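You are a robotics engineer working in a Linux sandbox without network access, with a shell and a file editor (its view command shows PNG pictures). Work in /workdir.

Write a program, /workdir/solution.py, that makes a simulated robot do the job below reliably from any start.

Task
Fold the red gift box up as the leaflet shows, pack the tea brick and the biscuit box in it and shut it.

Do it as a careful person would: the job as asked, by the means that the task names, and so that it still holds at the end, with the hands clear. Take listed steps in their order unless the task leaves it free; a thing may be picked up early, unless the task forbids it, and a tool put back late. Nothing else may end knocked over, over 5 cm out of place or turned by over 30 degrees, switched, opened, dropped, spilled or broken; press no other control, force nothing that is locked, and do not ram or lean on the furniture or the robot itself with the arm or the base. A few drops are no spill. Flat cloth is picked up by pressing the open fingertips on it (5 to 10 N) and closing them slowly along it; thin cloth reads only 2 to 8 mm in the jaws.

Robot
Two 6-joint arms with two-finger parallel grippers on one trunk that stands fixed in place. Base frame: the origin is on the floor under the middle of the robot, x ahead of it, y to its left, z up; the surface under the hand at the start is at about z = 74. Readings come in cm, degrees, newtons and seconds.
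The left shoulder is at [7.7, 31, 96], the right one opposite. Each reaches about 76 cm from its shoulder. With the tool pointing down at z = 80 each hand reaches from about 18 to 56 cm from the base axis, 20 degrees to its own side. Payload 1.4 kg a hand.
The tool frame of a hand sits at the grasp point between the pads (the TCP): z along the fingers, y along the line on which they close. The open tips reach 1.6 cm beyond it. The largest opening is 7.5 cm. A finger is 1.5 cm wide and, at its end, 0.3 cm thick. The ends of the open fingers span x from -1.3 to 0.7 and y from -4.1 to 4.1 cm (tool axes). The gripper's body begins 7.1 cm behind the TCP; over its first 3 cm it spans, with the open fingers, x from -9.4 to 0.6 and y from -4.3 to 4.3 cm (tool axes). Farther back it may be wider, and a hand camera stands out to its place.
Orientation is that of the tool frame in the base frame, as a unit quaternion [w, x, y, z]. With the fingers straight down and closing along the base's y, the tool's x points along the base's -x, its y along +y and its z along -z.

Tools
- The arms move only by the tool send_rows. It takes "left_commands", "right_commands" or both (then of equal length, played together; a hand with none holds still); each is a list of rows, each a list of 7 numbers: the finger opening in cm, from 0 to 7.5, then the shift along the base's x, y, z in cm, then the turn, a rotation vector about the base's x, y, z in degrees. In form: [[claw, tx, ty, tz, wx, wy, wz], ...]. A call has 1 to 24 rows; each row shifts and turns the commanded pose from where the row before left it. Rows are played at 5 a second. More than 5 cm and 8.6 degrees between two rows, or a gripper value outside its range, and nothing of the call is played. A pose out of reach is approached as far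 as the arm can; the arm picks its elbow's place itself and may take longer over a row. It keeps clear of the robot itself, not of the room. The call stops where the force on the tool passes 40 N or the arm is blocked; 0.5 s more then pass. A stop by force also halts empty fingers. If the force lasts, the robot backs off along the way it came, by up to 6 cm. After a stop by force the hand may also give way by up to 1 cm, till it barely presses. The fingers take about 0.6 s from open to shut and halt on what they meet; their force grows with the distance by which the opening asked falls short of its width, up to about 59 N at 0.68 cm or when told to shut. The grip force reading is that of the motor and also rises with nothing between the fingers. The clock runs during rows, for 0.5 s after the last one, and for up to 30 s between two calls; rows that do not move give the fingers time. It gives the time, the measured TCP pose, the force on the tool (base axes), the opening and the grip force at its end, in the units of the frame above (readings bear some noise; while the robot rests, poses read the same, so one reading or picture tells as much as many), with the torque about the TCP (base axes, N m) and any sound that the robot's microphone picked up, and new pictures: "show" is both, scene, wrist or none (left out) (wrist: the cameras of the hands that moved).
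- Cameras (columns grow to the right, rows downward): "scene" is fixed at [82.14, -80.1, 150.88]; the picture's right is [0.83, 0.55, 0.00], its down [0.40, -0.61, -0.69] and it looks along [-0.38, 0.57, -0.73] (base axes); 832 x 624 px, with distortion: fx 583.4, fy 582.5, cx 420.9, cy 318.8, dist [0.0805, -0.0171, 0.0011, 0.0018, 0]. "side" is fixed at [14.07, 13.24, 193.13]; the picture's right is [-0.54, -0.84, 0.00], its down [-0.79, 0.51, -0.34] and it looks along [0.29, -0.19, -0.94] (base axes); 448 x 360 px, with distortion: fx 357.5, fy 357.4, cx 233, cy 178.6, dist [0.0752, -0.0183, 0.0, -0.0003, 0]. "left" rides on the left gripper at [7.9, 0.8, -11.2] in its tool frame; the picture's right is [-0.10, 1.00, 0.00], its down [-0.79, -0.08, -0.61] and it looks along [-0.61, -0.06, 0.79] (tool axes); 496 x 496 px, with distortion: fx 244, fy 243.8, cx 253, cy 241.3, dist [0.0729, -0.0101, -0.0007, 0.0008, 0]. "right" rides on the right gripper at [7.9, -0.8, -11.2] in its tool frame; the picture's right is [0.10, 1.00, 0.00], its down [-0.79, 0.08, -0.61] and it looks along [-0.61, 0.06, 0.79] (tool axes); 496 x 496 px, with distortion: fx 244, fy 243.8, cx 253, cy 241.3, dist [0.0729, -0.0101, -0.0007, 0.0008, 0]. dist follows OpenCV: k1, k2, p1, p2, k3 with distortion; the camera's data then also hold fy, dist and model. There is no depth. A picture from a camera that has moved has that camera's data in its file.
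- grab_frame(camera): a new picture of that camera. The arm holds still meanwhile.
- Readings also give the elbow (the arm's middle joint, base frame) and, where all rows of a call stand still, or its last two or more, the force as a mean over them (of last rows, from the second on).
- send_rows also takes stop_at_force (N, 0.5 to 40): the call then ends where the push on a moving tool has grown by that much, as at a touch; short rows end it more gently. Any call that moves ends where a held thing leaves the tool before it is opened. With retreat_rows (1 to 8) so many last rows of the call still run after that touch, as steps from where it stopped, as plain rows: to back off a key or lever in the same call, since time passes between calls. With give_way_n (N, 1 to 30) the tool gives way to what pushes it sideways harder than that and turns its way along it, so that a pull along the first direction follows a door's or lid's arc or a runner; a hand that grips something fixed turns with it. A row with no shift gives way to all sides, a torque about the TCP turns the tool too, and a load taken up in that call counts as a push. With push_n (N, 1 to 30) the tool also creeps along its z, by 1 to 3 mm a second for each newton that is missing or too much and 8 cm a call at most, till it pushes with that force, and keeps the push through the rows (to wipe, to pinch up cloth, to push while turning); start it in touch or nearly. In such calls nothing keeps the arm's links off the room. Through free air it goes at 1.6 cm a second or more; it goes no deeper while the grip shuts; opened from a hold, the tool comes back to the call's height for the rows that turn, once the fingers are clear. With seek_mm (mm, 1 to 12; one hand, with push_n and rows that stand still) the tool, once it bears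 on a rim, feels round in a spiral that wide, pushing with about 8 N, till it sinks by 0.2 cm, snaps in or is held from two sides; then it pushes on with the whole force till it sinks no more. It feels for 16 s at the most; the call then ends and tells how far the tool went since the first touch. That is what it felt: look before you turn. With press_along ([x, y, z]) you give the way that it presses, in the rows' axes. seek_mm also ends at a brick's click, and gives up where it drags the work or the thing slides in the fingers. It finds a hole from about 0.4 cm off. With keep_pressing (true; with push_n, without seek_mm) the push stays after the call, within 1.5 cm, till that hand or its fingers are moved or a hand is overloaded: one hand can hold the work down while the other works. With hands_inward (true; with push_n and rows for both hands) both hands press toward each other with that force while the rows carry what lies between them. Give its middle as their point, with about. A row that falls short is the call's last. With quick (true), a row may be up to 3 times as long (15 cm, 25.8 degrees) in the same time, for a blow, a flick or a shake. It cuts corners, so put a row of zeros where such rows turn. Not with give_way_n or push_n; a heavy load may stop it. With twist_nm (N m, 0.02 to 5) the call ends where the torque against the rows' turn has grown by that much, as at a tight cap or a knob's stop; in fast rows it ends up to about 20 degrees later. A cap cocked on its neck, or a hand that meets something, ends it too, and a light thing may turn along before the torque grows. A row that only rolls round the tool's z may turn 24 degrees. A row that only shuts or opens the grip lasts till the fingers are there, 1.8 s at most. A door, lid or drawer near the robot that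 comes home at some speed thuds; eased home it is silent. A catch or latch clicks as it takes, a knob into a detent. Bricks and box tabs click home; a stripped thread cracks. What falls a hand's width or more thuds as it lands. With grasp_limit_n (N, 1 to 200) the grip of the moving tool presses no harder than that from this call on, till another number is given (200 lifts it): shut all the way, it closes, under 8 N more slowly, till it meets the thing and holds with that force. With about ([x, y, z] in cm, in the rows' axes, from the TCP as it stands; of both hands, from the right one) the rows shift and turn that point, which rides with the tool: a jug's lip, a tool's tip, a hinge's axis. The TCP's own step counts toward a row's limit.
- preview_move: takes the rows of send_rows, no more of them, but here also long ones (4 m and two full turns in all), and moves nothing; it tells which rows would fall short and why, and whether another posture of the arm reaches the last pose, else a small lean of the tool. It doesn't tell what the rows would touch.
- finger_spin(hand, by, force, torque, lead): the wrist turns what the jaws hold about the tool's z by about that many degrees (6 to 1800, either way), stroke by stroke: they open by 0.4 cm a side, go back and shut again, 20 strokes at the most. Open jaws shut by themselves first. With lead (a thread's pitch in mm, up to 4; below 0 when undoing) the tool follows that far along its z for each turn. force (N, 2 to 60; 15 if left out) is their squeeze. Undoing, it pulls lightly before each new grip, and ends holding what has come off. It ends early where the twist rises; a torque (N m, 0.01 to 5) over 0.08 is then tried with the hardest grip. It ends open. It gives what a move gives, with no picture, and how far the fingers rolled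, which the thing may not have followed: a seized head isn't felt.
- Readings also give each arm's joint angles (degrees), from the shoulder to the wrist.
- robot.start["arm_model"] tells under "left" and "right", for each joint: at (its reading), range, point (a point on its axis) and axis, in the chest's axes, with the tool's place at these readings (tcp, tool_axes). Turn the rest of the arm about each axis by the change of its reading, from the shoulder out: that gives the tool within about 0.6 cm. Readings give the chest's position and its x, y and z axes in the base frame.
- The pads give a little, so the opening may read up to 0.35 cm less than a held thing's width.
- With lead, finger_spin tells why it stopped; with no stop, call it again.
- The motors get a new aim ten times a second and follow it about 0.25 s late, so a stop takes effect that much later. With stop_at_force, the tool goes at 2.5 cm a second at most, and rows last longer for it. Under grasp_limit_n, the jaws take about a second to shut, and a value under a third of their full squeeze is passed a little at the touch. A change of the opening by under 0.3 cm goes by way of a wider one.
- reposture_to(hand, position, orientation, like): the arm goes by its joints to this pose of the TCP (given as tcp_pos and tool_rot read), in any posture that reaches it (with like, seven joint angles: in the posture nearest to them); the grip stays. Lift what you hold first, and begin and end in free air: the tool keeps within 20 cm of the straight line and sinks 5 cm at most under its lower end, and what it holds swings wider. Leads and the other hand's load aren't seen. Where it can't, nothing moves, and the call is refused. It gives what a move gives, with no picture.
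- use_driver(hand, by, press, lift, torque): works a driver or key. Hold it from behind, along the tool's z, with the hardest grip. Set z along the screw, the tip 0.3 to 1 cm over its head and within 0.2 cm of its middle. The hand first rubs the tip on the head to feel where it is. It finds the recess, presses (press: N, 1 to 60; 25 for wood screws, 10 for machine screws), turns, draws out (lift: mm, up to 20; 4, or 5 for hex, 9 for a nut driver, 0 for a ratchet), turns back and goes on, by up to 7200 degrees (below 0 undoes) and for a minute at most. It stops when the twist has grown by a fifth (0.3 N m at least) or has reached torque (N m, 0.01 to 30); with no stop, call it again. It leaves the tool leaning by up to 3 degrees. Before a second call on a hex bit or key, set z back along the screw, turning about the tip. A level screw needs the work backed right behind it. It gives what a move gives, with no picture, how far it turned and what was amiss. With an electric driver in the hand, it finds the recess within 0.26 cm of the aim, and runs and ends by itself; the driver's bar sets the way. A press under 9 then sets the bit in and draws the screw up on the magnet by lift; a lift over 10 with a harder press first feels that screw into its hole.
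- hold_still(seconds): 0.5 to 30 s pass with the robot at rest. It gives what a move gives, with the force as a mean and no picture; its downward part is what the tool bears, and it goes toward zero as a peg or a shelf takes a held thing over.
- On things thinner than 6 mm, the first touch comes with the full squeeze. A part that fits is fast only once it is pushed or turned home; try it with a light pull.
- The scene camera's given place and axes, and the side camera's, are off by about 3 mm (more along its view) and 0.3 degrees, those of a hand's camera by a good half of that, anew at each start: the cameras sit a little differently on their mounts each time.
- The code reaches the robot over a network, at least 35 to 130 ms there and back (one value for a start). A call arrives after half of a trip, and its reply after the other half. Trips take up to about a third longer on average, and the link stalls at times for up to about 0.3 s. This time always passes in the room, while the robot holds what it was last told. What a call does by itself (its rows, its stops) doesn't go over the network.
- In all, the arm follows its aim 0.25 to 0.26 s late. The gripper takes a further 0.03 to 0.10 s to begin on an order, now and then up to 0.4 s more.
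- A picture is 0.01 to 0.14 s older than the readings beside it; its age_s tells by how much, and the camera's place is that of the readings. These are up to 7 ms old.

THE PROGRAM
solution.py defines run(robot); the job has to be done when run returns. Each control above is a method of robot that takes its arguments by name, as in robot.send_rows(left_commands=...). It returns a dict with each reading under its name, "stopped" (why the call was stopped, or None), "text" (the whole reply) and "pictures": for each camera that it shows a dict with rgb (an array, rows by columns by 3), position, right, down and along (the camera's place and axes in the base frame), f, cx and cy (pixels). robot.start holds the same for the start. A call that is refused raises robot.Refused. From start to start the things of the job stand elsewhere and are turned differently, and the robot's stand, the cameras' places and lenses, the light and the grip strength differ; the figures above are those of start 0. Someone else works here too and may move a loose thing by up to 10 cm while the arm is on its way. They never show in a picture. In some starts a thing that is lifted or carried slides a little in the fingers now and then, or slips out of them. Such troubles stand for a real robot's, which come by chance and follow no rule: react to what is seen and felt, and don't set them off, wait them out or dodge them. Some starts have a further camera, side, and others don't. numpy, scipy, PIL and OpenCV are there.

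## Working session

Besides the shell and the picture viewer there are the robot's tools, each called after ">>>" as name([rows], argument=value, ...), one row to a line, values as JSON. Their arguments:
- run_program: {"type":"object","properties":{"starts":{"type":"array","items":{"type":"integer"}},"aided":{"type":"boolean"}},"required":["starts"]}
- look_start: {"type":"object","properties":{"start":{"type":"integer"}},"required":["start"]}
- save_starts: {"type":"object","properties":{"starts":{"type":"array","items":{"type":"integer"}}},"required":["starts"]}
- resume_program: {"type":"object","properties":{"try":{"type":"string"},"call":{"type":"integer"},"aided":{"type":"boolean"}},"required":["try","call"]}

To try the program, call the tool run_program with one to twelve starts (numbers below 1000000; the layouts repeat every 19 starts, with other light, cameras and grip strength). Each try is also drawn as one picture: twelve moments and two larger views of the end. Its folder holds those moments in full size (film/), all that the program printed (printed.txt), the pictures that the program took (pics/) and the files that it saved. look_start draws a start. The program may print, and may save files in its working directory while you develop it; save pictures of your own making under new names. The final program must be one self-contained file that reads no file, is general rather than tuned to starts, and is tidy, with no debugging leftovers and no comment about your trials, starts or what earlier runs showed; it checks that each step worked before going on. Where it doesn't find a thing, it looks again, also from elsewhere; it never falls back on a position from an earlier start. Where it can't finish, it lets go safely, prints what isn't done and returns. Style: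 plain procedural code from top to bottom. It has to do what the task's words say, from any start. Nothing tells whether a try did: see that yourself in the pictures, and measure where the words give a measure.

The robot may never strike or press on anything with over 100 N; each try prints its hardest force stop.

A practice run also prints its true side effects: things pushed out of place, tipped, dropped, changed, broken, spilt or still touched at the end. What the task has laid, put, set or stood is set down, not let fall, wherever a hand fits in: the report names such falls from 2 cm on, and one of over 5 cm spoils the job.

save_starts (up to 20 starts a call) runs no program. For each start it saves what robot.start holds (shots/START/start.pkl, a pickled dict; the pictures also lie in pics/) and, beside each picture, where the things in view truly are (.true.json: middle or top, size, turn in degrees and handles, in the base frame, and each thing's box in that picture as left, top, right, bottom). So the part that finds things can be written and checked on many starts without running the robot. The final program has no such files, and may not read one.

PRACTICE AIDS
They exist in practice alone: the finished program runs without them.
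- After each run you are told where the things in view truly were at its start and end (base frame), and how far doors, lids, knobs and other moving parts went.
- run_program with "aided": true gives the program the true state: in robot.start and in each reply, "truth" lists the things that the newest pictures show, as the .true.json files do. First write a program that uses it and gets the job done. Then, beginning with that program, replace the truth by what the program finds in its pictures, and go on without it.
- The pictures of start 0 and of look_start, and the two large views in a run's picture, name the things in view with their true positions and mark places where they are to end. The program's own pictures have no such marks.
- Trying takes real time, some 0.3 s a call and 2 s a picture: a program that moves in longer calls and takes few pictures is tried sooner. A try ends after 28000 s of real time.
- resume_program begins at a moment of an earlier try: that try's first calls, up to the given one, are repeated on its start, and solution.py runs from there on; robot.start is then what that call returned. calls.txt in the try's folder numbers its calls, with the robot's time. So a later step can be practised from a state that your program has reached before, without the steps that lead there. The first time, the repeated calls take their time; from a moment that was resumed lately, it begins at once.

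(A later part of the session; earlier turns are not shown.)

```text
truly, parts that move: red gift box right inner wall turns from 90 (shut) to 0 (open) degrees: 0 at the start, 0 to 109.7 on the way, 95.6 at the end; red gift box right wall top turns from 90 (shut) to 0 (open) degrees: 0 at the start, 0 to 99.2 on the way, 83.8 at the end; red gift box right outer wall turns from 90 (shut) to 0 (open) degrees: -0 at the start, -0.1 to 90.5 on the way, 89.6 at the end; red gift box right back ear turns from 90 (shut) to 0 (open) degrees: 0 at the start, 0 to 171.1 on the way, 89.5 at the end; red gift box right lid wing turns from 90 (shut) to 0 (open) degrees: 0 at the start, 0 to 172 on the way, 97.6 at the end; red gift box right front ear turns from 90 (shut) to 0 (open) degrees: -0 at the start, -27.9 to 153.8 on the way, 89.5 at the end; red gift box left inner wall turns from 90 (shut) to 0 (open) degrees: 0 at the start, 0 to 109.9 on the way, 86.4 at the end; red gift box back wall turns from 90 (shut) to 0 (open) degrees: -0 at the start, -1.1 to 92.3 on the way, 84.9 at the end
The box is folded, packed and shut.

start 120: the program ran to its end; ended at 743 s after 362 calls; force stops 0; side effects: none; picture: runs/071_start120/film.png
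truly, at the start (base frame, cm): red gift box middle [40.3, -1.6, 74.1], turned -56.0 degrees; tea brick middle [39.5, 30.7, 75.0], turned 150.0 degrees; red gift box inside top [40.6, -1.4, 74.3], turned -56.0 degrees; biscuit box middle [49.9, -39.5, 74.9], turned 144.0 degrees; red gift box right front ear middle [39.6, -16.7, 74.1], turned to -0.0 degrees (shut 90.0, open 0.0); red gift box front wall middle [32.7, -6.7, 74.1], turned to 0.0 degrees (shut 90.0, open 0.0); red gift box right outer wall middle [47.6, -12.5, 74.1], turned to -0.0 degrees (shut 90.0, open 0.0); red gift box right wall top middle [49.6, -15.4, 74.1], turned to 0.0 degrees (shut 90.0, open 0.0); red gift box right inner wall middle [51.6, -18.4, 74.1], turned to 0.0 degrees (shut 90.0, open 0.0); red gift box left front ear middle [26.1, 3.5, 74.1], turned to -0.0 degrees (shut 90.0, open 0.0); red gift box left wall top middle [31.0, 12.3, 74.1], turned to 0.0 degrees (shut 90.0, open 0.0); red gift box left inner wall middle [29.0, 15.2, 74.1], turned to 0.0 degrees (shut 90.0, open 0.0); red gift box left outer wall middle [33.0, 9.3, 74.1], turned to -0.0 degrees (shut 90.0, open 0.0); red gift box right back ear middle [54.5, -6.6, 74.1], turned to 0.0 degrees (shut 90.0, open 0.0); red gift box left back ear middle [41.0, 13.5, 74.1], turned to 0.0 degrees (shut 90.0, open 0.0); red gift box back wall middle [47.9, 3.5, 74.1], turned to -0.0 degrees (shut 90.0, open 0.0)
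truly, at the end (base frame, cm): red gift box middle [38.0, 11.3, 74.1], turned -95.0 degrees; tea brick middle [39.5, 14.3, 75.3], turned 176.0 degrees; red gift box inside top [38.4, 11.3, 74.3], turned -95.0 degrees; biscuit box middle [38.2, 7.8, 75.2], turned 175.0 degrees; red gift box left wall top middle [38.8, 20.8, 80.6], turned to 92.2 degrees (shut 90.0, open 0.0); red gift box right wall top middle [37.3, 1.8, 80.7], turned to 82.2 degrees (shut 90.0, open 0.0); red gift box left front ear middle [35.4, 21.0, 77.4], turned to 89.5 degrees (shut 90.0, open 0.0); red gift box left outer wall middle [38.8, 21.1, 77.4], turned to 89.6 degrees (shut 90.0, open 0.0); red gift box left inner wall middle [38.7, 20.4, 77.4], turned to 87.2 degrees (shut 90.0, open 0.0); red gift box right outer wall middle [37.2, 1.5, 77.4], turned to 89.6 degrees (shut 90.0, open 0.0); red gift box left lid wing middle [39.5, 19.6, 78.0], turned to 98.0 degrees (shut 90.0, open 0.0); red gift box right inner wall middle [37.3, 2.2, 77.5], turned to 97.1 degrees (shut 90.0, open 0.0); red gift box left back ear middle [42.3, 20.5, 77.5], turned to 89.5 degrees (shut 90.0, open 0.0); red gift box right lid wing middle [38.1, 2.9, 78.0], turned to 97.5 degrees (shut 90.0, open 0.0); red gift box right back ear middle [40.8, 1.5, 77.5], turned to 89.5 degrees (shut 90.0, open 0.0); red gift box lid middle [38.8, 11.2, 80.4], turned to 97.4 degrees (shut 90.0, open 0.0)
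truly, parts that move: red gift box right front ear turns from 90 (shut) to 0 (open) degrees: -0 at the start, -27.6 to 152.9 on the way, 89.5 at the end; red gift box front wall turns from 90 (shut) to 0 (open) degrees: 0 at the start, 0 to 146.3 on the way, 87.7 at the end; red gift box right outer wall turns from 90 (shut) to 0 (open) degrees: -0 at the start, -0.1 to 90.6 on the way, 89.6 at the end; red gift box right wall top turns from 90 (shut) to 0 (open) degrees: 0 at the start, 0 to 99.2 on the way, 82.2 at the end; red gift box right inner wall turns from 90 (shut) to 0 (open) degrees: 0 at the start, 0 to 107.5 on the way, 97.1 at the end; red gift box left front ear turns from 90 (shut) to 0 (open) degrees: -0 at the start, -27.6 to 153 on the way, 89.5 at the end; red gift box left wall top turns from 90 (shut) to 0 (open) degrees: 0 at the start, 0 to 99.4 on the way, 92.2 at the end; red gift box left inner wall turns from 90 (shut) to 0 (open) degrees: 0 at the start, 0 to 109.2 on the way, 87.2 at the end
The box is folded, packed and shut.

start 121: the program ran to its end; ended at 790 s after 393 calls; force stops 0; side effects: none; picture: runs/071_start121/film.png
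truly, at the start (base frame, cm): red gift box middle [34.2, 6.2, 74.1], turned -68.0 degrees; tea brick middle [59.4, 36.2, 75.0], turned 136.0 degrees; red gift box inside top [34.6, 6.4, 74.3], turned -68.0 degrees; biscuit box middle [55.5, -12.6, 74.9], turned 76.0 degrees; red gift box right inner wall middle [41.9, -12.5, 74.1], turned to 0.0 degrees (shut 90.0, open 0.0); red gift box left inner wall middle [26.6, 24.9, 74.1], turned to 0.0 degrees (shut 90.0, open 0.0); red gift box right front ear middle [30.5, -8.4, 74.1], turned to -0.0 degrees (shut 90.0, open 0.0); red gift box right wall top middle [40.5, -9.2, 74.1], turned to 0.0 degrees (shut 90.0, open 0.0); red gift box left wall top middle [27.9, 21.7, 74.1], turned to 0.0 degrees (shut 90.0, open 0.0); red gift box right outer wall middle [39.2, -5.9, 74.1], turned to -0.0 degrees (shut 90.0, open 0.0); red gift box left back ear middle [38.0, 20.8, 74.1], turned to 0.0 degrees (shut 90.0, open 0.0); red gift box left lid wing middle [46.9, 23.4, 74.1], turned to 0.0 degrees (shut 90.0, open 0.0); red gift box left outer wall middle [29.3, 18.3, 74.1], turned to -0.0 degrees (shut 90.0, open 0.0)
truly, at the end (base frame, cm): red gift box middle [38.5, 11.4, 74.1], turned -97.0 degrees; tea brick middle [40.0, 14.4, 75.3], turned 173.0 degrees; red gift box inside top [38.9, 11.3, 74.3], turned -97.0 degrees; biscuit box middle [38.4, 7.6, 75.2], turned -7.0 degrees; red gift box left wall top middle [39.6, 20.9, 80.6], turned to 90.7 degrees (shut 90.0, open 0.0); red gift box right wall top middle [37.4, 1.9, 80.7], turned to 86.3 degrees (shut 90.0, open 0.0); red gift box left front ear middle [36.3, 21.2, 77.3], turned to 89.5 degrees (shut 90.0, open 0.0); red gift box left outer wall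 middle [39.6, 21.2, 77.4], turned to 89.6 degrees (shut 90.0, open 0.0); red gift box right outer wall middle [37.3, 1.6, 77.4], turned to 89.6 degrees (shut 90.0, open 0.0); red gift box left inner wall middle [39.5, 20.5, 77.4], turned to 88.7 degrees (shut 90.0, open 0.0); red gift box right inner wall middle [37.4, 2.3, 77.5], turned to 93.0 degrees (shut 90.0, open 0.0); red gift box right front ear middle [34.1, 2.3, 77.3], turned to 89.5 degrees (shut 90.0, open 0.0); red gift box right lid wing middle [38.3, 3.0, 78.0], turned to 97.6 degrees (shut 90.0, open 0.0); red gift box right back ear middle [40.9, 1.5, 77.5], turned to 89.5 degrees (shut 90.0, open 0.0); red gift box left lid wing middle [40.3, 19.6, 78.0], turned to 97.4 degrees (shut 90.0, open 0.0); red gift box left back ear middle [43.1, 20.4, 77.5], turned to 89.5 degrees (shut 90.0, open 0.0)
truly, parts that move: red gift box right inner wall turns from 90 (shut) to 0 (open) degrees: 0 at the start, 0 to 109.1 on the way, 93 at the end; red gift box left inner wall turns from 90 (shut) to 0 (open) degrees: 0 at the start, 0 to 107.2 on the way, 88.7 at the end; red gift box right front ear turns from 90 (shut) to 0 (open) degrees: -0 at the start, -25.5 to 153.6 on the way, 89.5 at the end; red gift box right wall top turns from 90 (shut) to 0 (open) degrees: 0 at the start, 0 to 99.1 on the way, 86.3 at the end; red gift box left wall top turns from 90 (shut) to 0 (open) degrees: 0 at the start, 0 to 99.3 on the way, 90.7 at the end; red gift box right outer wall turns from 90 (shut) to 0 (open) degrees: -0 at the start, -0.1 to 90.8 on the way, 89.6 at the end; red gift box left back ear turns from 90 (shut) to 0 (open) degrees: 0 at the start, 0 to 172 on the way, 89.5 at the end; red gift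 box left lid wing turns from 90 (shut) to 0 (open) degrees: 0 at the start, 0 to 172 on the way, 97.4 at the end
The box is folded, packed and shut.

start 122: the program ran to its end; ended at 739 s after 359 calls; force stops 0; side effects: none; picture: runs/071_start122/film.png
truly, at the start (base frame, cm): red gift box middle [43.5, 3.4, 74.1], turned -102.0 degrees; tea brick middle [53.3, 38.9, 75.0], turned 51.0 degrees; red gift box inside top [43.9, 3.3, 74.3], turned -102.0 degrees; biscuit box middle [63.0, -24.3, 74.9], turned -179.0 degrees; red gift box left front ear middle [37.1, 17.1, 74.1], turned to -0.0 degrees (shut 90.0, open 0.0); red gift box front wall middle [34.5, 5.2, 74.1], turned to 0.0 degrees (shut 90.0, open 0.0); red gift box left outer wall middle [46.1, 16.2, 74.1], turned to -0.0 degrees (shut 90.0, open 0.0); red gift box left wall top middle [46.9, 19.7, 74.1], turned to 0.0 degrees (shut 90.0, open 0.0); red gift box left inner wall middle [47.6, 23.1, 74.1], turned to 0.0 degrees (shut 90.0, open 0.0); red gift box right front ear middle [32.2, -6.7, 74.1], turned to -0.0 degrees (shut 90.0, open 0.0); red gift box left back ear middle [54.8, 13.4, 74.1], turned to 0.0 degrees (shut 90.0, open 0.0); red gift box right inner wall middle [39.4, -16.4, 74.1], turned to 0.0 degrees (shut 90.0, open 0.0); red gift box back wall middle [52.5, 1.5, 74.1], turned to -0.0 degrees (shut 90.0, open 0.0); red gift box right outer wall middle [40.8, -9.5, 74.1], turned to -0.0 degrees (shut 90.0, open 0.0); red gift box right wall top middle [40.1, -13.0, 74.1], turned to 0.0 degrees (shut 90.0, open 0.0); red gift box right back ear middle [49.8, -10.3, 74.1], turned to 0.0 degrees (shut 90.0, open 0.0)
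truly, at the end (base frame, cm): red gift box middle [37.5, 11.5, 74.1], turned -96.0 degrees; tea brick middle [39.0, 14.5, 75.3], turned -6.0 degrees; biscuit box middle [37.6, 7.7, 75.2], turned 174.0 degrees; red gift box left wall top middle [38.5, 20.9, 80.7], turned to 84.9 degrees (shut 90.0, open 0.0); red gift box right wall top middle [36.5, 2.0, 80.7], turned to 88.0 degrees (shut 90.0, open 0.0); red gift box left front ear middle [35.2, 21.3, 77.3], turned to 89.5 degrees (shut 90.0, open 0.0); red gift box left outer wall middle [38.6, 21.3, 77.4], turned to 89.6 degrees (shut 90.0, open 0.0); red gift box left inner wall middle [38.5, 20.6, 77.5], turned to 94.5 degrees (shut 90.0, open 0.0); red gift box right outer wall middle [36.5, 1.7, 77.4], turned to 89.6 degrees (shut 90.0, open 0.0); red gift box left lid wing middle [39.3, 19.7, 78.0], turned to 97.5 degrees (shut 90.0, open 0.0); red gift box right back ear middle [40.1, 1.6, 77.5], turned to 89.6 degrees (shut 90.0, open 0.0); red gift box right inner wall middle [36.6, 2.4, 77.5], turned to 91.4 degrees (shut 90.0, open 0.0); red gift box right lid wing middle [37.5, 3.1, 78.0], turned to 97.9 degrees (shut 90.0, open 0.0); red gift box right front ear middle [33.2, 2.4, 77.3], turned to 89.5 degrees (shut 90.0, open 0.0); red gift box left back ear middle [42.1, 20.6, 77.5], turned to 89.5 degrees (shut 90.0, open 0.0); red gift box lid middle [38.4, 11.4, 80.4], turned to 98.2 degrees (shut 90.0, open 0.0)
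truly, parts that move: red gift box left front ear turns from 90 (shut) to 0 (open) degrees: -0 at the start, -27.9 to 153.5 on the way, 89.5 at the end; red gift box front wall turns from 90 (shut) to 0 (open) degrees: 0 at the start, 0 to 146.5 on the way, 88.4 at the end; red gift box left outer wall turns from 90 (shut) to 0 (open) degrees: -0 at the start, -0.1 to 90.4 on the way, 89.6 at the end; red gift box left wall top turns from 90 (shut) to 0 (open) degrees: 0 at the start, 0 to 99.4 on the way, 84.9 at the end; red gift box left inner wall turns from 90 (shut) to 0 (open) degrees: 0 at the start, 0 to 109.9 on the way, 94.5 at the end; red gift box right front ear turns from 90 (shut) to 0 (open) degrees: -0 at the start, -27.9 to 152.7 on the way, 89.5 at the end; red gift box left back ear turns from 90 (shut) to 0 (open) degrees: 0 at the start, 0 to 171.8 on the way, 89.5 at the end; red gift box right inner wall turns from 90 (shut) to 0 (open) degrees: 0 at the start, 0 to 105.2 on the way, 91.4 at the end
The box is folded, packed and shut.

start 123: the program ran to its end; ended at 812 s after 400 calls; force stops 0; side effects: none; picture: runs/071_start123/film.png
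truly, at the start (base frame, cm): red gift box middle [32.7, 11.3, 74.1], turned -129.0 degrees; tea brick middle [54.2, 36.8, 75.0], turned 102.0 degrees; red gift box inside top [33.0, 11.1, 74.3], turned -129.0 degrees; biscuit box middle [33.3, -18.0, 74.9], turned -103.0 degrees; red gift box right outer wall middle [24.5, 1.1, 74.1], turned to -0.0 degrees (shut 90.0, open 0.0); red gift box right back ear middle [32.1, -3.8, 74.1], turned to 0.0 degrees (shut 90.0, open 0.0); red gift box right wall top middle [22.2, -1.7, 74.1], turned to 0.0 degrees (shut 90.0, open 0.0); red gift box right inner wall middle [20.0, -4.4, 74.1], turned to 0.0 degrees (shut 90.0, open 0.0); red gift box right front ear middle [18.0, 7.5, 74.1], turned to -0.0 degrees (shut 90.0, open 0.0); red gift box back wall middle [39.8, 5.6, 74.1], turned to -0.0 degrees (shut 90.0, open 0.0); red gift box right lid wing middle [39.9, -8.7, 74.1], turned to 0.0 degrees (shut 90.0, open 0.0); red gift box front wall middle [25.6, 17.1, 74.1], turned to 0.0 degrees (shut 90.0, open 0.0); red gift box lid middle [46.8, -0.1, 74.1], turned to -0.0 degrees (shut 90.0, open 0.0); red gift box left back ear middle [47.3, 15.1, 74.1], turned to 0.0 degrees (shut 90.0, open 0.0); red gift box tuck flap middle [53.5, -5.5, 74.1], turned to -0.0 degrees (shut 90.0, open 0.0); red gift box left outer wall middle [40.9, 21.5, 74.1], turned to -0.0 degrees (shut 90.0, open 0.0)
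truly, at the end (base frame, cm): red gift box middle [38.3, 11.4, 74.1], turned -94.0 degrees; tea brick middle [39.6, 14.4, 75.3], turned 176.0 degrees; red gift box inside top [38.7, 11.3, 74.3], turned -94.0 degrees; biscuit box middle [38.5, 7.8, 75.2], turned 176.0 degrees; red gift box left wall top middle [39.0, 20.9, 80.7], turned to 89.0 degrees (shut 90.0, open 0.0); red gift box right wall top middle [37.6, 1.9, 80.7], turned to 86.4 degrees (shut 90.0, open 0.0); red gift box left front ear middle [35.7, 21.1, 77.3], turned to 89.5 degrees (shut 90.0, open 0.0); red gift box left outer wall middle [39.1, 21.2, 77.4], turned to 89.6 degrees (shut 90.0, open 0.0); red gift box right outer wall middle [37.6, 1.6, 77.4], turned to 89.6 degrees (shut 90.0, open 0.0); red gift box left inner wall middle [39.0, 20.5, 77.5], turned to 90.4 degrees (shut 90.0, open 0.0); red gift box right front ear middle [34.3, 2.1, 77.3], turned to 89.5 degrees (shut 90.0, open 0.0); red gift box left lid wing middle [39.7, 19.7, 78.0], turned to 97.6 degrees (shut 90.0, open 0.0); red gift box right inner wall middle [37.6, 2.3, 77.5], turned to 93.0 degrees (shut 90.0, open 0.0); red gift box right lid wing middle [38.5, 3.0, 78.0], turned to 97.8 degrees (shut 90.0, open 0.0); red gift box right back ear middle [41.1, 1.6, 77.5], turned to 89.5 degrees (shut 90.0, open 0.0); red gift box left back ear middle [42.6, 20.6, 77.5], turned to 89.5 degrees (shut 90.0, open 0.0)
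truly, parts that move: red gift box right outer wall turns from 90 (shut) to 0 (open) degrees: -0 at the start, -0.1 to 90.6 on the way, 89.6 at the end; red gift box right back ear turns from 90 (shut) to 0 (open) degrees: 0 at the start, 0 to 172 on the way, 89.5 at the end; red gift box right wall top turns from 90 (shut) to 0 (open) degrees: 0 at the start, 0 to 99.2 on the way, 86.4 at the end; red gift box right inner wall turns from 90 (shut) to 0 (open) degrees: 0 at the start, 0 to 99.1 on the way, 93 at the end; red gift box right front ear turns from 90 (shut) to 0 (open) degrees: -0 at the start, -28.7 to 153.6 on the way, 89.5 at the end; red gift box back wall turns from 90 (shut) to 0 (open) degrees: -0 at the start, -0.4 to 92.3 on the way, 84.7 at the end; red gift box right lid wing turns from 90 (shut) to 0 (open) degrees: 0 at the start, 0 to 172 on the way, 97.8 at the end; red gift box front wall turns from 90 (shut) to 0 (open) degrees: 0 at the start, 0 to 147.3 on the way, 89 at the end
tea brick: the fingers missed the tea brick
The box is folded, packed and shut.
```

View /workdir/runs/071_start114/film.png

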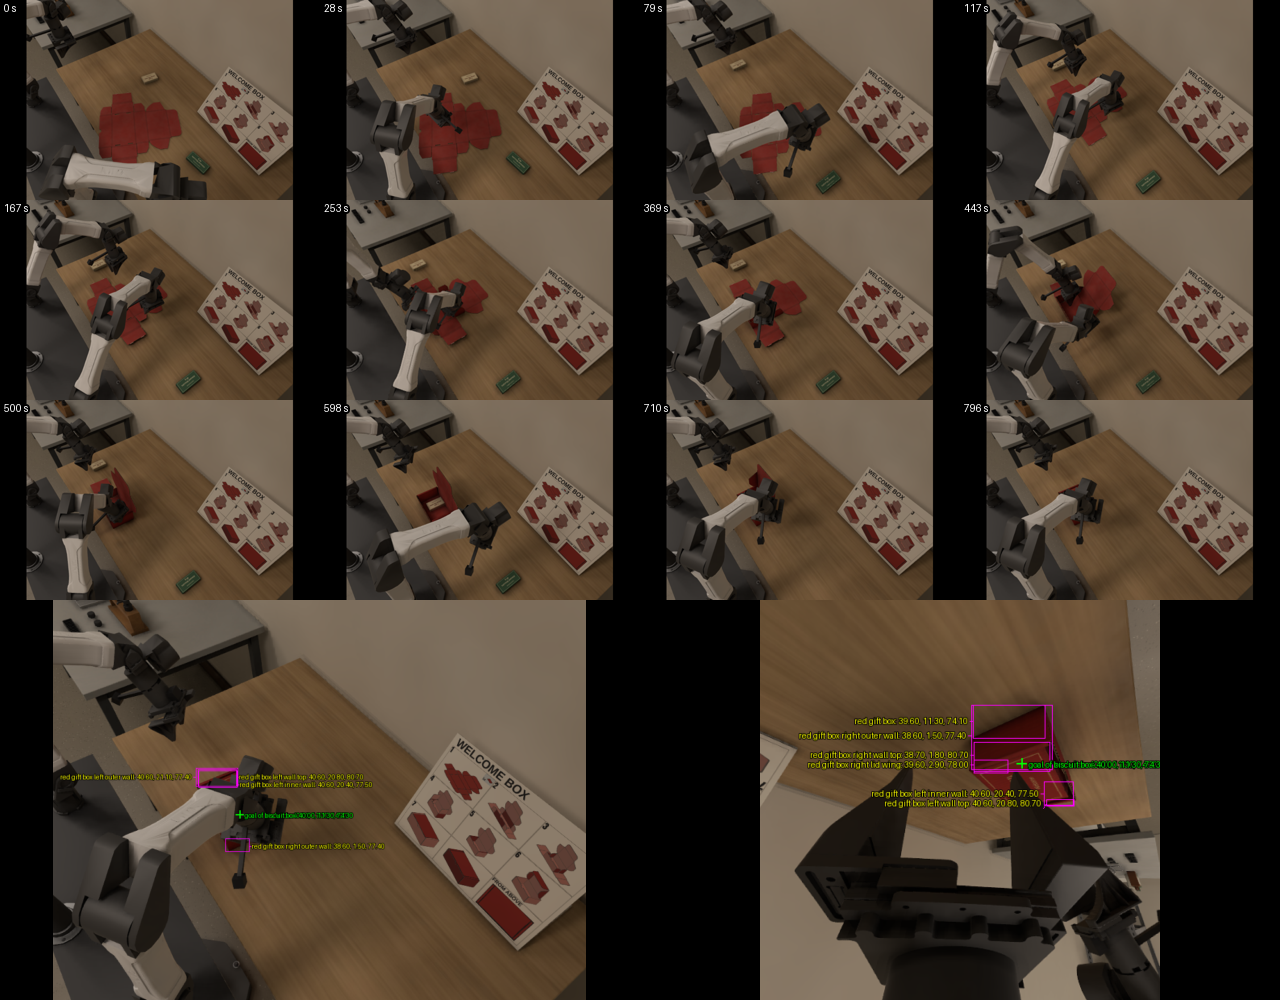

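```bash
cd /workdir && ls runs/071_start114 runs/071_start114/film && grep -n -i -B4 -A6 "left the tool" runs/071_start114/calls.txt | cut -c1-220 | head -60; head -5 runs/071_start123/calls.txt; ls runs/071_start123/pics | head -60
```

```text
runs/071_start114:
calls.txt
film
film.png
pics
printed.txt
solution.py

runs/071_start114/film:
00_0s.png
01_28s.png
02_79s.png
03_117s.png
04_167s.png
05_253s.png
06_369s.png
07_443s.png
08_500s.png
09_598s.png
10_710s.png
11_796s.png
1 3.1 s send_rows
2 6.3 s send_rows
3 8.7 s send_rows
4 13.2 s send_rows
5 16.2 s send_rows
000_left.json
000_left.png
000_right.json
000_right.png
000_scene.json
000_scene.png
000_side.json
000_side.png
001_left.json
001_left.png
001_right.json
001_right.png
001_scene.json
001_scene.png
002_left.json
002_left.png
002_scene.json
002_scene.png
003_left.json
003_left.png
003_scene.json
003_scene.png
004_left.json
004_left.png
004_scene.json
004_scene.png
005_left.json
005_left.png
005_scene.json
005_scene.png
007_right.json
007_right.png
007_scene.json
007_scene.png
008_right.json
008_right.png
008_scene.json
008_scene.png
009_right.json
009_right.png
009_scene.json
009_scene.png
010_right.json
010_right.png
010_scene.json
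010_scene.png
012_left.json
012_left.png
012_right.json
012_right.png
012_scene.json
012_scene.png
013_left.json
013_left.png
022_left.json
022_left.png
023_left.json
023_left.png
036_left.json
036_left.png
```

```bash
cd /workdir && python3 - <<'E'
import glob
from PIL import Image, ImageDraw
ims=[]
for s in range(114,124):
    f=sorted(glob.glob('runs/071_start%d/pics/*_left.png'%s))[-1]
    im=Image.open(f).convert('RGB').crop((60,20,460,340)); ImageDraw.Draw(im).text((5,5),str(s),fill='yellow'); ims.append(im)
W=Image.new('RGB',(400*4,320*3))
for i,im in enumerate(ims): W.paste(im,(400*(i%4),320*(i//4)))
W.save('/tmp/ends.png')
E
ls runs/071_start114/pics | grep png | tr '\n' ' '; echo; grep -v "send_rows$" runs/071_start114/calls.txt | head -30; echo; ls runs/071_start123/pics | grep png | tr '\n' ' '; grep -v "send_rows$" runs/071_start123/calls.txt | head -30
```

```text
000_left.png 000_right.png 000_scene.png 000_side.png 001_left.png 001_right.png 001_scene.png 002_left.png 002_scene.png 003_left.png 003_scene.png 004_left.png 004_scene.png 005_left.png 005_scene.png 007_right.png 007_scene.png 008_right.png 008_scene.png 009_right.png 009_scene.png 010_right.png 010_scene.png 012_left.png 012_right.png 012_scene.png 013_left.png 026_left.png 026_right.png 026_scene.png 027_right.png 041_left.png 041_right.png 041_scene.png 058_left.png 058_right.png 058_scene.png 059_left.png 059_right.png 059_scene.png 069_left.png 069_right.png 069_scene.png 084_left.png 084_right.png 084_scene.png 085_left.png 085_right.png 085_scene.png 095_left.png 095_right.png 095_scene.png 107_left.png 107_right.png 107_scene.png 119_left.png 119_right.png 119_scene.png 131_left.png 131_right.png 131_scene.png 147_left.png 147_right.png 147_scene.png 171_left.png 171_right.png 171_scene.png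 186_left.png 186_right.png 186_scene.png 201_left.png 201_right.png 201_scene.png 227_left.png 227_right.png 227_scene.png 242_left.png 242_right.png 242_scene.png 249_left.png 249_scene.png 273_left.png 273_scene.png 301_left.png 301_right.png 301_scene.png 302_left.png 312_left.png 313_left.png 313_right.png 313_scene.png 314_left.png 320_left.png 328_left.png 329_left.png 329_scene.png 330_right.png 336_right.png 344_right.png 345_right.png 345_scene.png 350_right.png 350_scene.png 363_left.png 363_right.png 363_scene.png 381_left.png 381_right.png 381_scene.png 397_left.png 397_right.png 397_scene.png 418_left.png 418_right.png 418_scene.png 
100 181.0 s hold_still
111 204.8 s hold_still
147 273.3 s hold_still
159 315.1 s hold_still
172 360.1 s hold_still
187 390.1 s hold_still
196 410.8 s hold_still
211 440.3 s hold_still
225 473.2 s hold_still
243 499.3 s reposture_to
252 521.7 s hold_still
269 547.5 s reposture_to
270 548.2 s reposture_to
280 564.6 s reposture_to
281 565.4 s reposture_to
329 661.4 s hold_still
346 700.6 s hold_still
380 786.6 s hold_still
384 793.8 s reposture_to
385 794.6 s reposture_to

000_left.png 000_right.png 000_scene.png 000_side.png 001_left.png 001_right.png 001_scene.png 002_left.png 002_scene.png 003_left.png 003_scene.png 004_left.png 004_scene.png 005_left.png 005_scene.png 007_right.png 007_scene.png 008_right.png 008_scene.png 009_right.png 009_scene.png 010_right.png 010_scene.png 012_left.png 012_right.png 012_scene.png 013_left.png 022_left.png 023_left.png 036_left.png 036_right.png 036_scene.png 037_right.png 050_left.png 050_right.png 050_scene.png 066_left.png 066_right.png 066_scene.png 067_left.png 067_right.png 067_scene.png 077_left.png 077_right.png 077_scene.png 078_left.png 078_right.png 078_scene.png 088_left.png 088_right.png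 088_scene.png 103_left.png 103_right.png 103_scene.png 104_left.png 104_right.png 104_scene.png 114_left.png 114_right.png 114_scene.png 115_left.png 115_right.png 115_scene.png 125_left.png 125_right.png 125_scene.png 138_left.png 138_right.png 138_scene.png 150_left.png 150_right.png 150_scene.png 162_left.png 162_right.png 162_scene.png 177_left.png 177_right.png 177_scene.png 201_left.png 201_right.png 201_scene.png 216_left.png 216_right.png 216_scene.png 231_left.png 231_right.png 231_scene.png 257_left.png 257_right.png 257_scene.png 272_left.png 272_right.png 272_scene.png 279_left.png 279_scene.png 303_left.png 303_scene.png 329_left.png 329_right.png 329_scene.png 330_left.png 336_left.png 344_left.png 345_left.png 345_scene.png 346_right.png 352_right.png 360_right.png 361_right.png 361_scene.png 366_right.png 366_scene.png 379_left.png 379_right.png 379_scene.png 397_left.png 397_right.png 397_scene.png 413_left.png 413_right.png 413_scene.png 434_left.png 434_right.png 434_scene.png 128 217.9 s hold_still
139 241.6 s hold_still
175 311.1 s hold_still
187 353.0 s hold_still
200 397.8 s hold_still
215 427.5 s hold_still
224 448.1 s hold_still
239 477.7 s hold_still
253 510.9 s hold_still
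271 537.0 s reposture_to
280 560.2 s hold_still
295 583.0 s reposture_to
296 583.9 s reposture_to
343 678.4 s hold_still
360 718.5 s hold_still
394 803.3 s hold_still
398 810.5 s reposture_to
399 811.3 s reposture_to
```

View /tmp/ends.png

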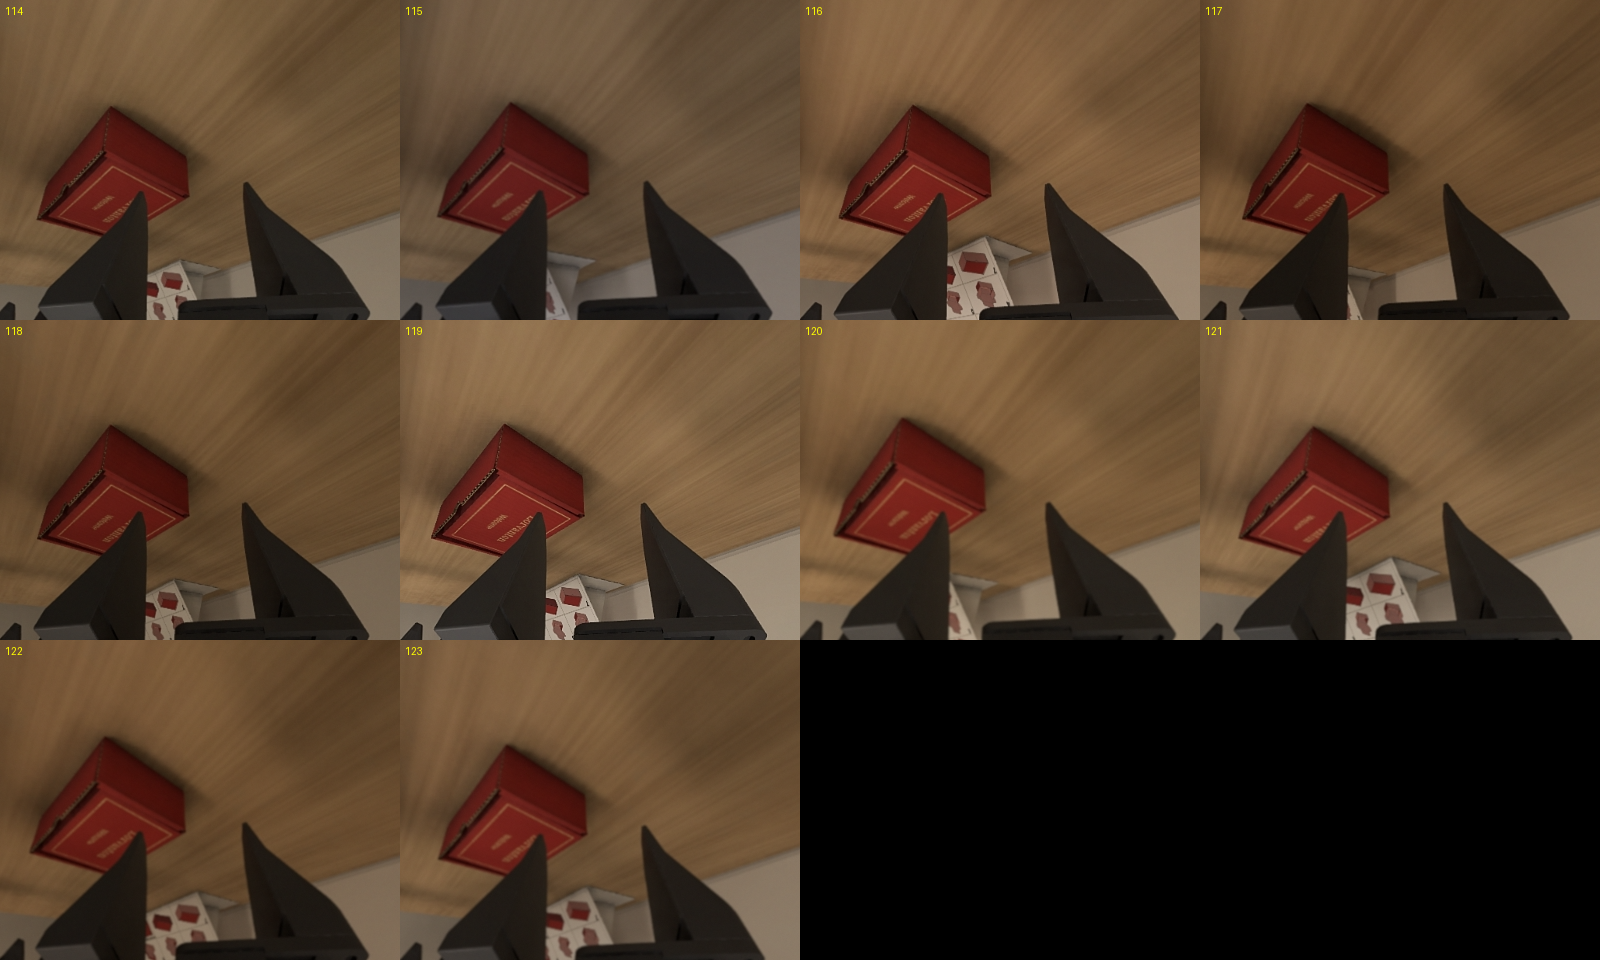

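```bash
cd /workdir && python3 - <<'E'
from PIL import Image, ImageDraw
L=[(114,'302_left'),(114,'312_left'),(114,'313_scene'),(114,'314_left'),(123,'013_left'),(123,'022_left'),(123,'023_left'),(114,'328_left')]
W=Image.new('RGB',(400*4,400*2))
for i,(s,n) in enumerate(L):
    im=Image.open('runs/071_start%d/pics/%s.png'%(s,n)).convert('RGB')
    if 'scene' in n: im=im.crop((100,60,500,460))
    im=im.resize((400,400)); ImageDraw.Draw(im).text((5,5),'%d %s'%(s,n),fill='yellow'); W.paste(im,(400*(i%4),400*(i//4)))
W.save('/tmp/inc.png')
E
sed -n 270,286p runs/071_start114/calls.txt; cmp solution.py runs/071_start114/solution.py && echo same
```

```text
270 548.2 s reposture_to
271 549.2 s send_rows
272 552.5 s send_rows
273 554.1 s send_rows
274 555.5 s send_rows
275 557.7 s send_rows
276 558.6 s send_rows
277 560.6 s send_rows
278 562.4 s send_rows
279 563.8 s send_rows
280 564.6 s reposture_to
281 565.4 s reposture_to
282 566.5 s send_rows
283 569.1 s send_rows
284 572.1 s send_rows
285 573.7 s send_rows
286 575.1 s send_rows
same
```

View /tmp/inc.png

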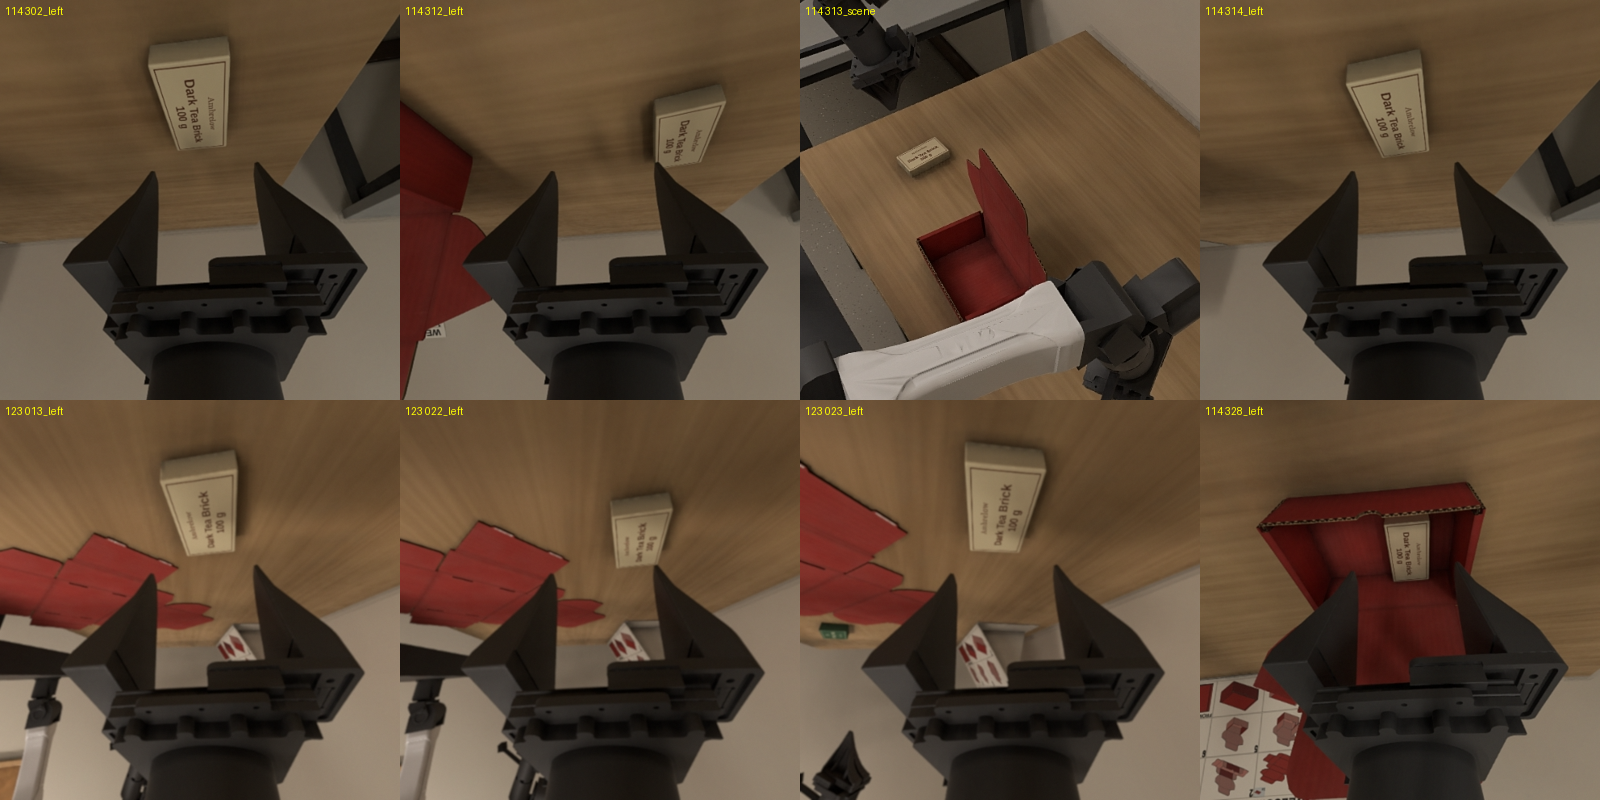

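>>> run_program(starts=[124,125,126,127,128,129,130,131,132,48213,530977,901442], aided=false)

```text
start 124: the program ran to its end; ended at 742 s after 356 calls; force stops 0; side effects: none; picture: runs/072_start124/film.png
truly, at the start (base frame, cm): red gift box middle [30.7, 0.0, 74.1], turned -64.0 degrees; tea brick middle [58.8, 24.4, 75.0], turned -6.0 degrees; red gift box inside top [31.1, 0.2, 74.3], turned -64.0 degrees; biscuit box middle [46.7, -33.5, 74.9], turned 134.0 degrees; red gift box right front ear middle [27.8, -14.8, 74.1], turned to -0.0 degrees (shut 90.0, open 0.0); red gift box right outer wall middle [36.4, -11.8, 74.1], turned to -0.0 degrees (shut 90.0, open 0.0); red gift box right wall top middle [37.9, -15.0, 74.1], turned to 0.0 degrees (shut 90.0, open 0.0); red gift box right inner wall middle [39.4, -18.2, 74.1], turned to 0.0 degrees (shut 90.0, open 0.0); red gift box front wall middle [22.5, -3.9, 74.1], turned to 0.0 degrees (shut 90.0, open 0.0); red gift box right back ear middle [44.1, -7.0, 74.1], turned to 0.0 degrees (shut 90.0, open 0.0); red gift box back wall middle [39.0, 4.0, 74.1], turned to -0.0 degrees (shut 90.0, open 0.0); red gift box right lid wing middle [51.9, -2.1, 74.1], turned to 0.0 degrees (shut 90.0, open 0.0); red gift box left front ear middle [17.3, 7.1, 74.1], turned to -0.0 degrees (shut 90.0, open 0.0); red gift box left outer wall middle [25.1, 11.8, 74.1], turned to -0.0 degrees (shut 90.0, open 0.0); red gift box lid middle [47.1, 7.9, 74.1], turned to -0.0 degrees (shut 90.0, open 0.0); red gift box left back ear middle [33.6, 14.9, 74.1], turned to 0.0 degrees (shut 90.0, open 0.0)
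truly, at the end (base frame, cm): red gift box middle [38.1, 11.9, 74.1], turned -93.0 degrees; tea brick middle [39.3, 15.3, 75.3], turned -2.0 degrees; red gift box inside top [38.5, 11.9, 74.3], turned -93.0 degrees; biscuit box middle [38.1, 8.0, 75.2], turned 175.0 degrees; red gift box left wall top middle [38.6, 21.4, 80.7], turned to 81.3 degrees (shut 90.0, open 0.0); red gift box right wall top middle [37.6, 2.4, 80.7], turned to 81.9 degrees (shut 90.0, open 0.0); red gift box left front ear middle [35.3, 21.6, 77.3], turned to 89.5 degrees (shut 90.0, open 0.0); red gift box left outer wall middle [38.6, 21.8, 77.4], turned to 89.6 degrees (shut 90.0, open 0.0); red gift box right outer wall middle [37.6, 2.1, 77.4], turned to 89.6 degrees (shut 90.0, open 0.0); red gift box left inner wall middle [38.6, 21.1, 77.6], turned to 98.0 degrees (shut 90.0, open 0.0); red gift box right front ear middle [34.3, 2.6, 77.3], turned to 89.5 degrees (shut 90.0, open 0.0); red gift box right inner wall middle [37.6, 2.8, 77.5], turned to 97.4 degrees (shut 90.0, open 0.0); red gift box left lid wing middle [39.4, 20.3, 78.0], turned to 97.4 degrees (shut 90.0, open 0.0); red gift box right lid wing middle [38.6, 3.5, 78.0], turned to 97.7 degrees (shut 90.0, open 0.0); red gift box right back ear middle [41.2, 2.3, 77.5], turned to 89.7 degrees (shut 90.0, open 0.0); red gift box left back ear middle [42.2, 21.2, 77.5], turned to 89.6 degrees (shut 90.0, open 0.0)
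truly, parts that move: red gift box right front ear turns from 90 (shut) to 0 (open) degrees: -0 at the start, -12.7 to 151.4 on the way, 89.5 at the end; red gift box right outer wall turns from 90 (shut) to 0 (open) degrees: -0 at the start, -0.2 to 92.1 on the way, 89.6 at the end; red gift box right wall top turns from 90 (shut) to 0 (open) degrees: 0 at the start, 0 to 95.9 on the way, 81.9 at the end; red gift box right inner wall turns from 90 (shut) to 0 (open) degrees: 0 at the start, 0 to 111.2 on the way, 97.4 at the end; red gift box front wall turns from 90 (shut) to 0 (open) degrees: 0 at the start, 0 to 141 on the way, 88.9 at the end; red gift box right back ear turns from 90 (shut) to 0 (open) degrees: 0 at the start, -0.1 to 172 on the way, 89.7 at the end; red gift box back wall turns from 90 (shut) to 0 (open) degrees: -0 at the start, -1.4 to 91.2 on the way, 83.6 at the end; red gift box right lid wing turns from 90 (shut) to 0 (open) degrees: 0 at the start, 0 to 172 on the way, 97.7 at the end
The box is folded, packed and shut.

start 125: the program ran to its end; ended at 767 s after 383 calls; force stops 0; side effects: none; picture: runs/072_start125/film.png
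truly, at the start (base frame, cm): red gift box middle [37.1, 5.5, 74.1], turned -77.0 degrees; tea brick middle [39.8, 43.6, 75.0], turned 19.0 degrees; red gift box inside top [37.5, 5.6, 74.3], turned -77.0 degrees; biscuit box middle [48.0, -23.2, 74.9], turned -136.0 degrees; red gift box right inner wall middle [41.7, -14.2, 74.1], turned to 0.0 degrees (shut 90.0, open 0.0); red gift box left inner wall middle [32.4, 25.1, 74.1], turned to 0.0 degrees (shut 90.0, open 0.0); red gift box right wall top middle [40.9, -10.8, 74.1], turned to 0.0 degrees (shut 90.0, open 0.0); red gift box right front ear middle [31.1, -8.4, 74.1], turned to -0.0 degrees (shut 90.0, open 0.0); red gift box left wall top middle [33.2, 21.7, 74.1], turned to 0.0 degrees (shut 90.0, open 0.0); red gift box right outer wall middle [40.1, -7.3, 74.1], turned to -0.0 degrees (shut 90.0, open 0.0); leaflet middle [70.4, -33.6, 87.3], turned -93.0 degrees; red gift box left outer wall middle [34.1, 18.2, 74.1], turned to -0.0 degrees (shut 90.0, open 0.0)
truly, at the end (base frame, cm): red gift box middle [38.3, 11.6, 74.1], turned -95.0 degrees; tea brick middle [39.7, 14.5, 75.3], turned -5.0 degrees; red gift box inside top [38.7, 11.6, 74.3], turned -95.0 degrees; biscuit box middle [38.5, 7.9, 75.2], turned 174.0 degrees; red gift box left wall top middle [39.1, 21.1, 80.6], turned to 92.8 degrees (shut 90.0, open 0.0); red gift box right wall top middle [37.5, 2.1, 80.7], turned to 83.7 degrees (shut 90.0, open 0.0); red gift box left front ear middle [35.7, 21.4, 77.3], turned to 89.5 degrees (shut 90.0, open 0.0); red gift box left outer wall middle [39.1, 21.5, 77.4], turned to 89.6 degrees (shut 90.0, open 0.0); red gift box right outer wall middle [37.5, 1.8, 77.4], turned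 to 89.6 degrees (shut 90.0, open 0.0); red gift box left inner wall middle [39.1, 20.7, 77.4], turned to 86.6 degrees (shut 90.0, open 0.0); red gift box right inner wall middle [37.6, 2.5, 77.5], turned to 95.6 degrees (shut 90.0, open 0.0); red gift box right front ear middle [34.2, 2.4, 77.3], turned to 89.5 degrees (shut 90.0, open 0.0); red gift box left lid wing middle [39.8, 19.9, 78.0], turned to 97.6 degrees (shut 90.0, open 0.0); red gift box right lid wing middle [38.4, 3.2, 78.0], turned to 97.3 degrees (shut 90.0, open 0.0); red gift box right back ear middle [41.1, 1.9, 77.5], turned to 89.5 degrees (shut 90.0, open 0.0); red gift box left back ear middle [42.6, 20.8, 77.5], turned to 89.5 degrees (shut 90.0, open 0.0)
truly, parts that move: red gift box right inner wall turns from 90 (shut) to 0 (open) degrees: 0 at the start, 0 to 103.2 on the way, 95.6 at the end; red gift box left inner wall turns from 90 (shut) to 0 (open) degrees: 0 at the start, 0 to 111.3 on the way, 86.6 at the end; red gift box right wall top turns from 90 (shut) to 0 (open) degrees: 0 at the start, 0 to 99.1 on the way, 83.7 at the end; red gift box right front ear turns from 90 (shut) to 0 (open) degrees: -0 at the start, -21.1 to 152.8 on the way, 89.5 at the end; red gift box left wall top turns from 90 (shut) to 0 (open) degrees: 0 at the start, 0 to 99 on the way, 92.8 at the end; red gift box right outer wall turns from 90 (shut) to 0 (open) degrees: -0 at the start, -0.1 to 91.5 on the way, 89.6 at the end; red gift box left outer wall turns from 90 (shut) to 0 (open) degrees: -0 at the start, -0.1 to 90.4 on the way, 89.6 at the end; red gift box left back ear turns from 90 (shut) to 0 (open) degrees: 0 at the start, 0 to 170.2 on the way, 89.5 at the end
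tea brick: the tea brick has slid in the fingers
The box is folded, packed and shut.

start 126: the program ran to its end; ended at 716 s after 348 calls; force stops 0; side effects: none; picture: runs/072_start126/film.png
truly, at the start (base frame, cm): red gift box middle [44.4, 0.3, 74.1], turned -83.0 degrees; tea brick middle [68.8, 19.1, 75.0], turned 165.0 degrees; red gift box inside top [44.8, 0.3, 74.3], turned -83.0 degrees; biscuit box middle [52.6, -33.0, 74.9], turned 148.0 degrees; red gift box left inner wall middle [42.0, 20.3, 74.1], turned to 0.0 degrees (shut 90.0, open 0.0); red gift box left wall top middle [42.4, 16.8, 74.1], turned to 0.0 degrees (shut 90.0, open 0.0); red gift box right inner wall middle [46.8, -19.8, 74.1], turned to 0.0 degrees (shut 90.0, open 0.0); red gift box left outer wall middle [42.8, 13.3, 74.1], turned to -0.0 degrees (shut 90.0, open 0.0); red gift box right front ear middle [36.9, -12.8, 74.1], turned to -0.0 degrees (shut 90.0, open 0.0); red gift box left front ear middle [34.0, 11.2, 74.1], turned to -0.0 degrees (shut 90.0, open 0.0); red gift box right wall top middle [46.4, -16.3, 74.1], turned to 0.0 degrees (shut 90.0, open 0.0)
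truly, at the end (base frame, cm): red gift box middle [38.0, 11.0, 74.1], turned -95.0 degrees; tea brick middle [39.5, 14.1, 75.3], turned 174.0 degrees; red gift box inside top [38.4, 10.9, 74.3], turned -95.0 degrees; biscuit box middle [38.1, 7.3, 75.2], turned 174.0 degrees; red gift box left wall top middle [38.9, 20.4, 80.7], turned to 89.9 degrees (shut 90.0, open 0.0); red gift box right wall top middle [37.1, 1.5, 80.7], turned to 87.6 degrees (shut 90.0, open 0.0); red gift box left front ear middle [35.6, 20.7, 77.4], turned to 89.5 degrees (shut 90.0, open 0.0); red gift box left outer wall middle [39.0, 20.8, 77.4], turned to 89.5 degrees (shut 90.0, open 0.0); red gift box right outer wall middle [37.1, 1.1, 77.4], turned to 89.5 degrees (shut 90.0, open 0.0); red gift box left inner wall middle [38.9, 20.1, 77.5], turned to 89.5 degrees (shut 90.0, open 0.0); red gift box right front ear middle [33.8, 1.8, 77.4], turned to 89.5 degrees (shut 90.0, open 0.0); red gift box left lid wing middle [39.7, 19.2, 78.0], turned to 97.8 degrees (shut 90.0, open 0.0); red gift box right inner wall middle [37.2, 1.9, 77.5], turned to 91.7 degrees (shut 90.0, open 0.0); red gift box right lid wing middle [38.1, 2.5, 78.0], turned to 97.6 degrees (shut 90.0, open 0.0); red gift box right back ear middle [40.7, 1.1, 77.5], turned to 89.5 degrees (shut 90.0, open 0.0); red gift box left back ear middle [42.5, 20.1, 77.5], turned to 89.5 degrees (shut 90.0, open 0.0)
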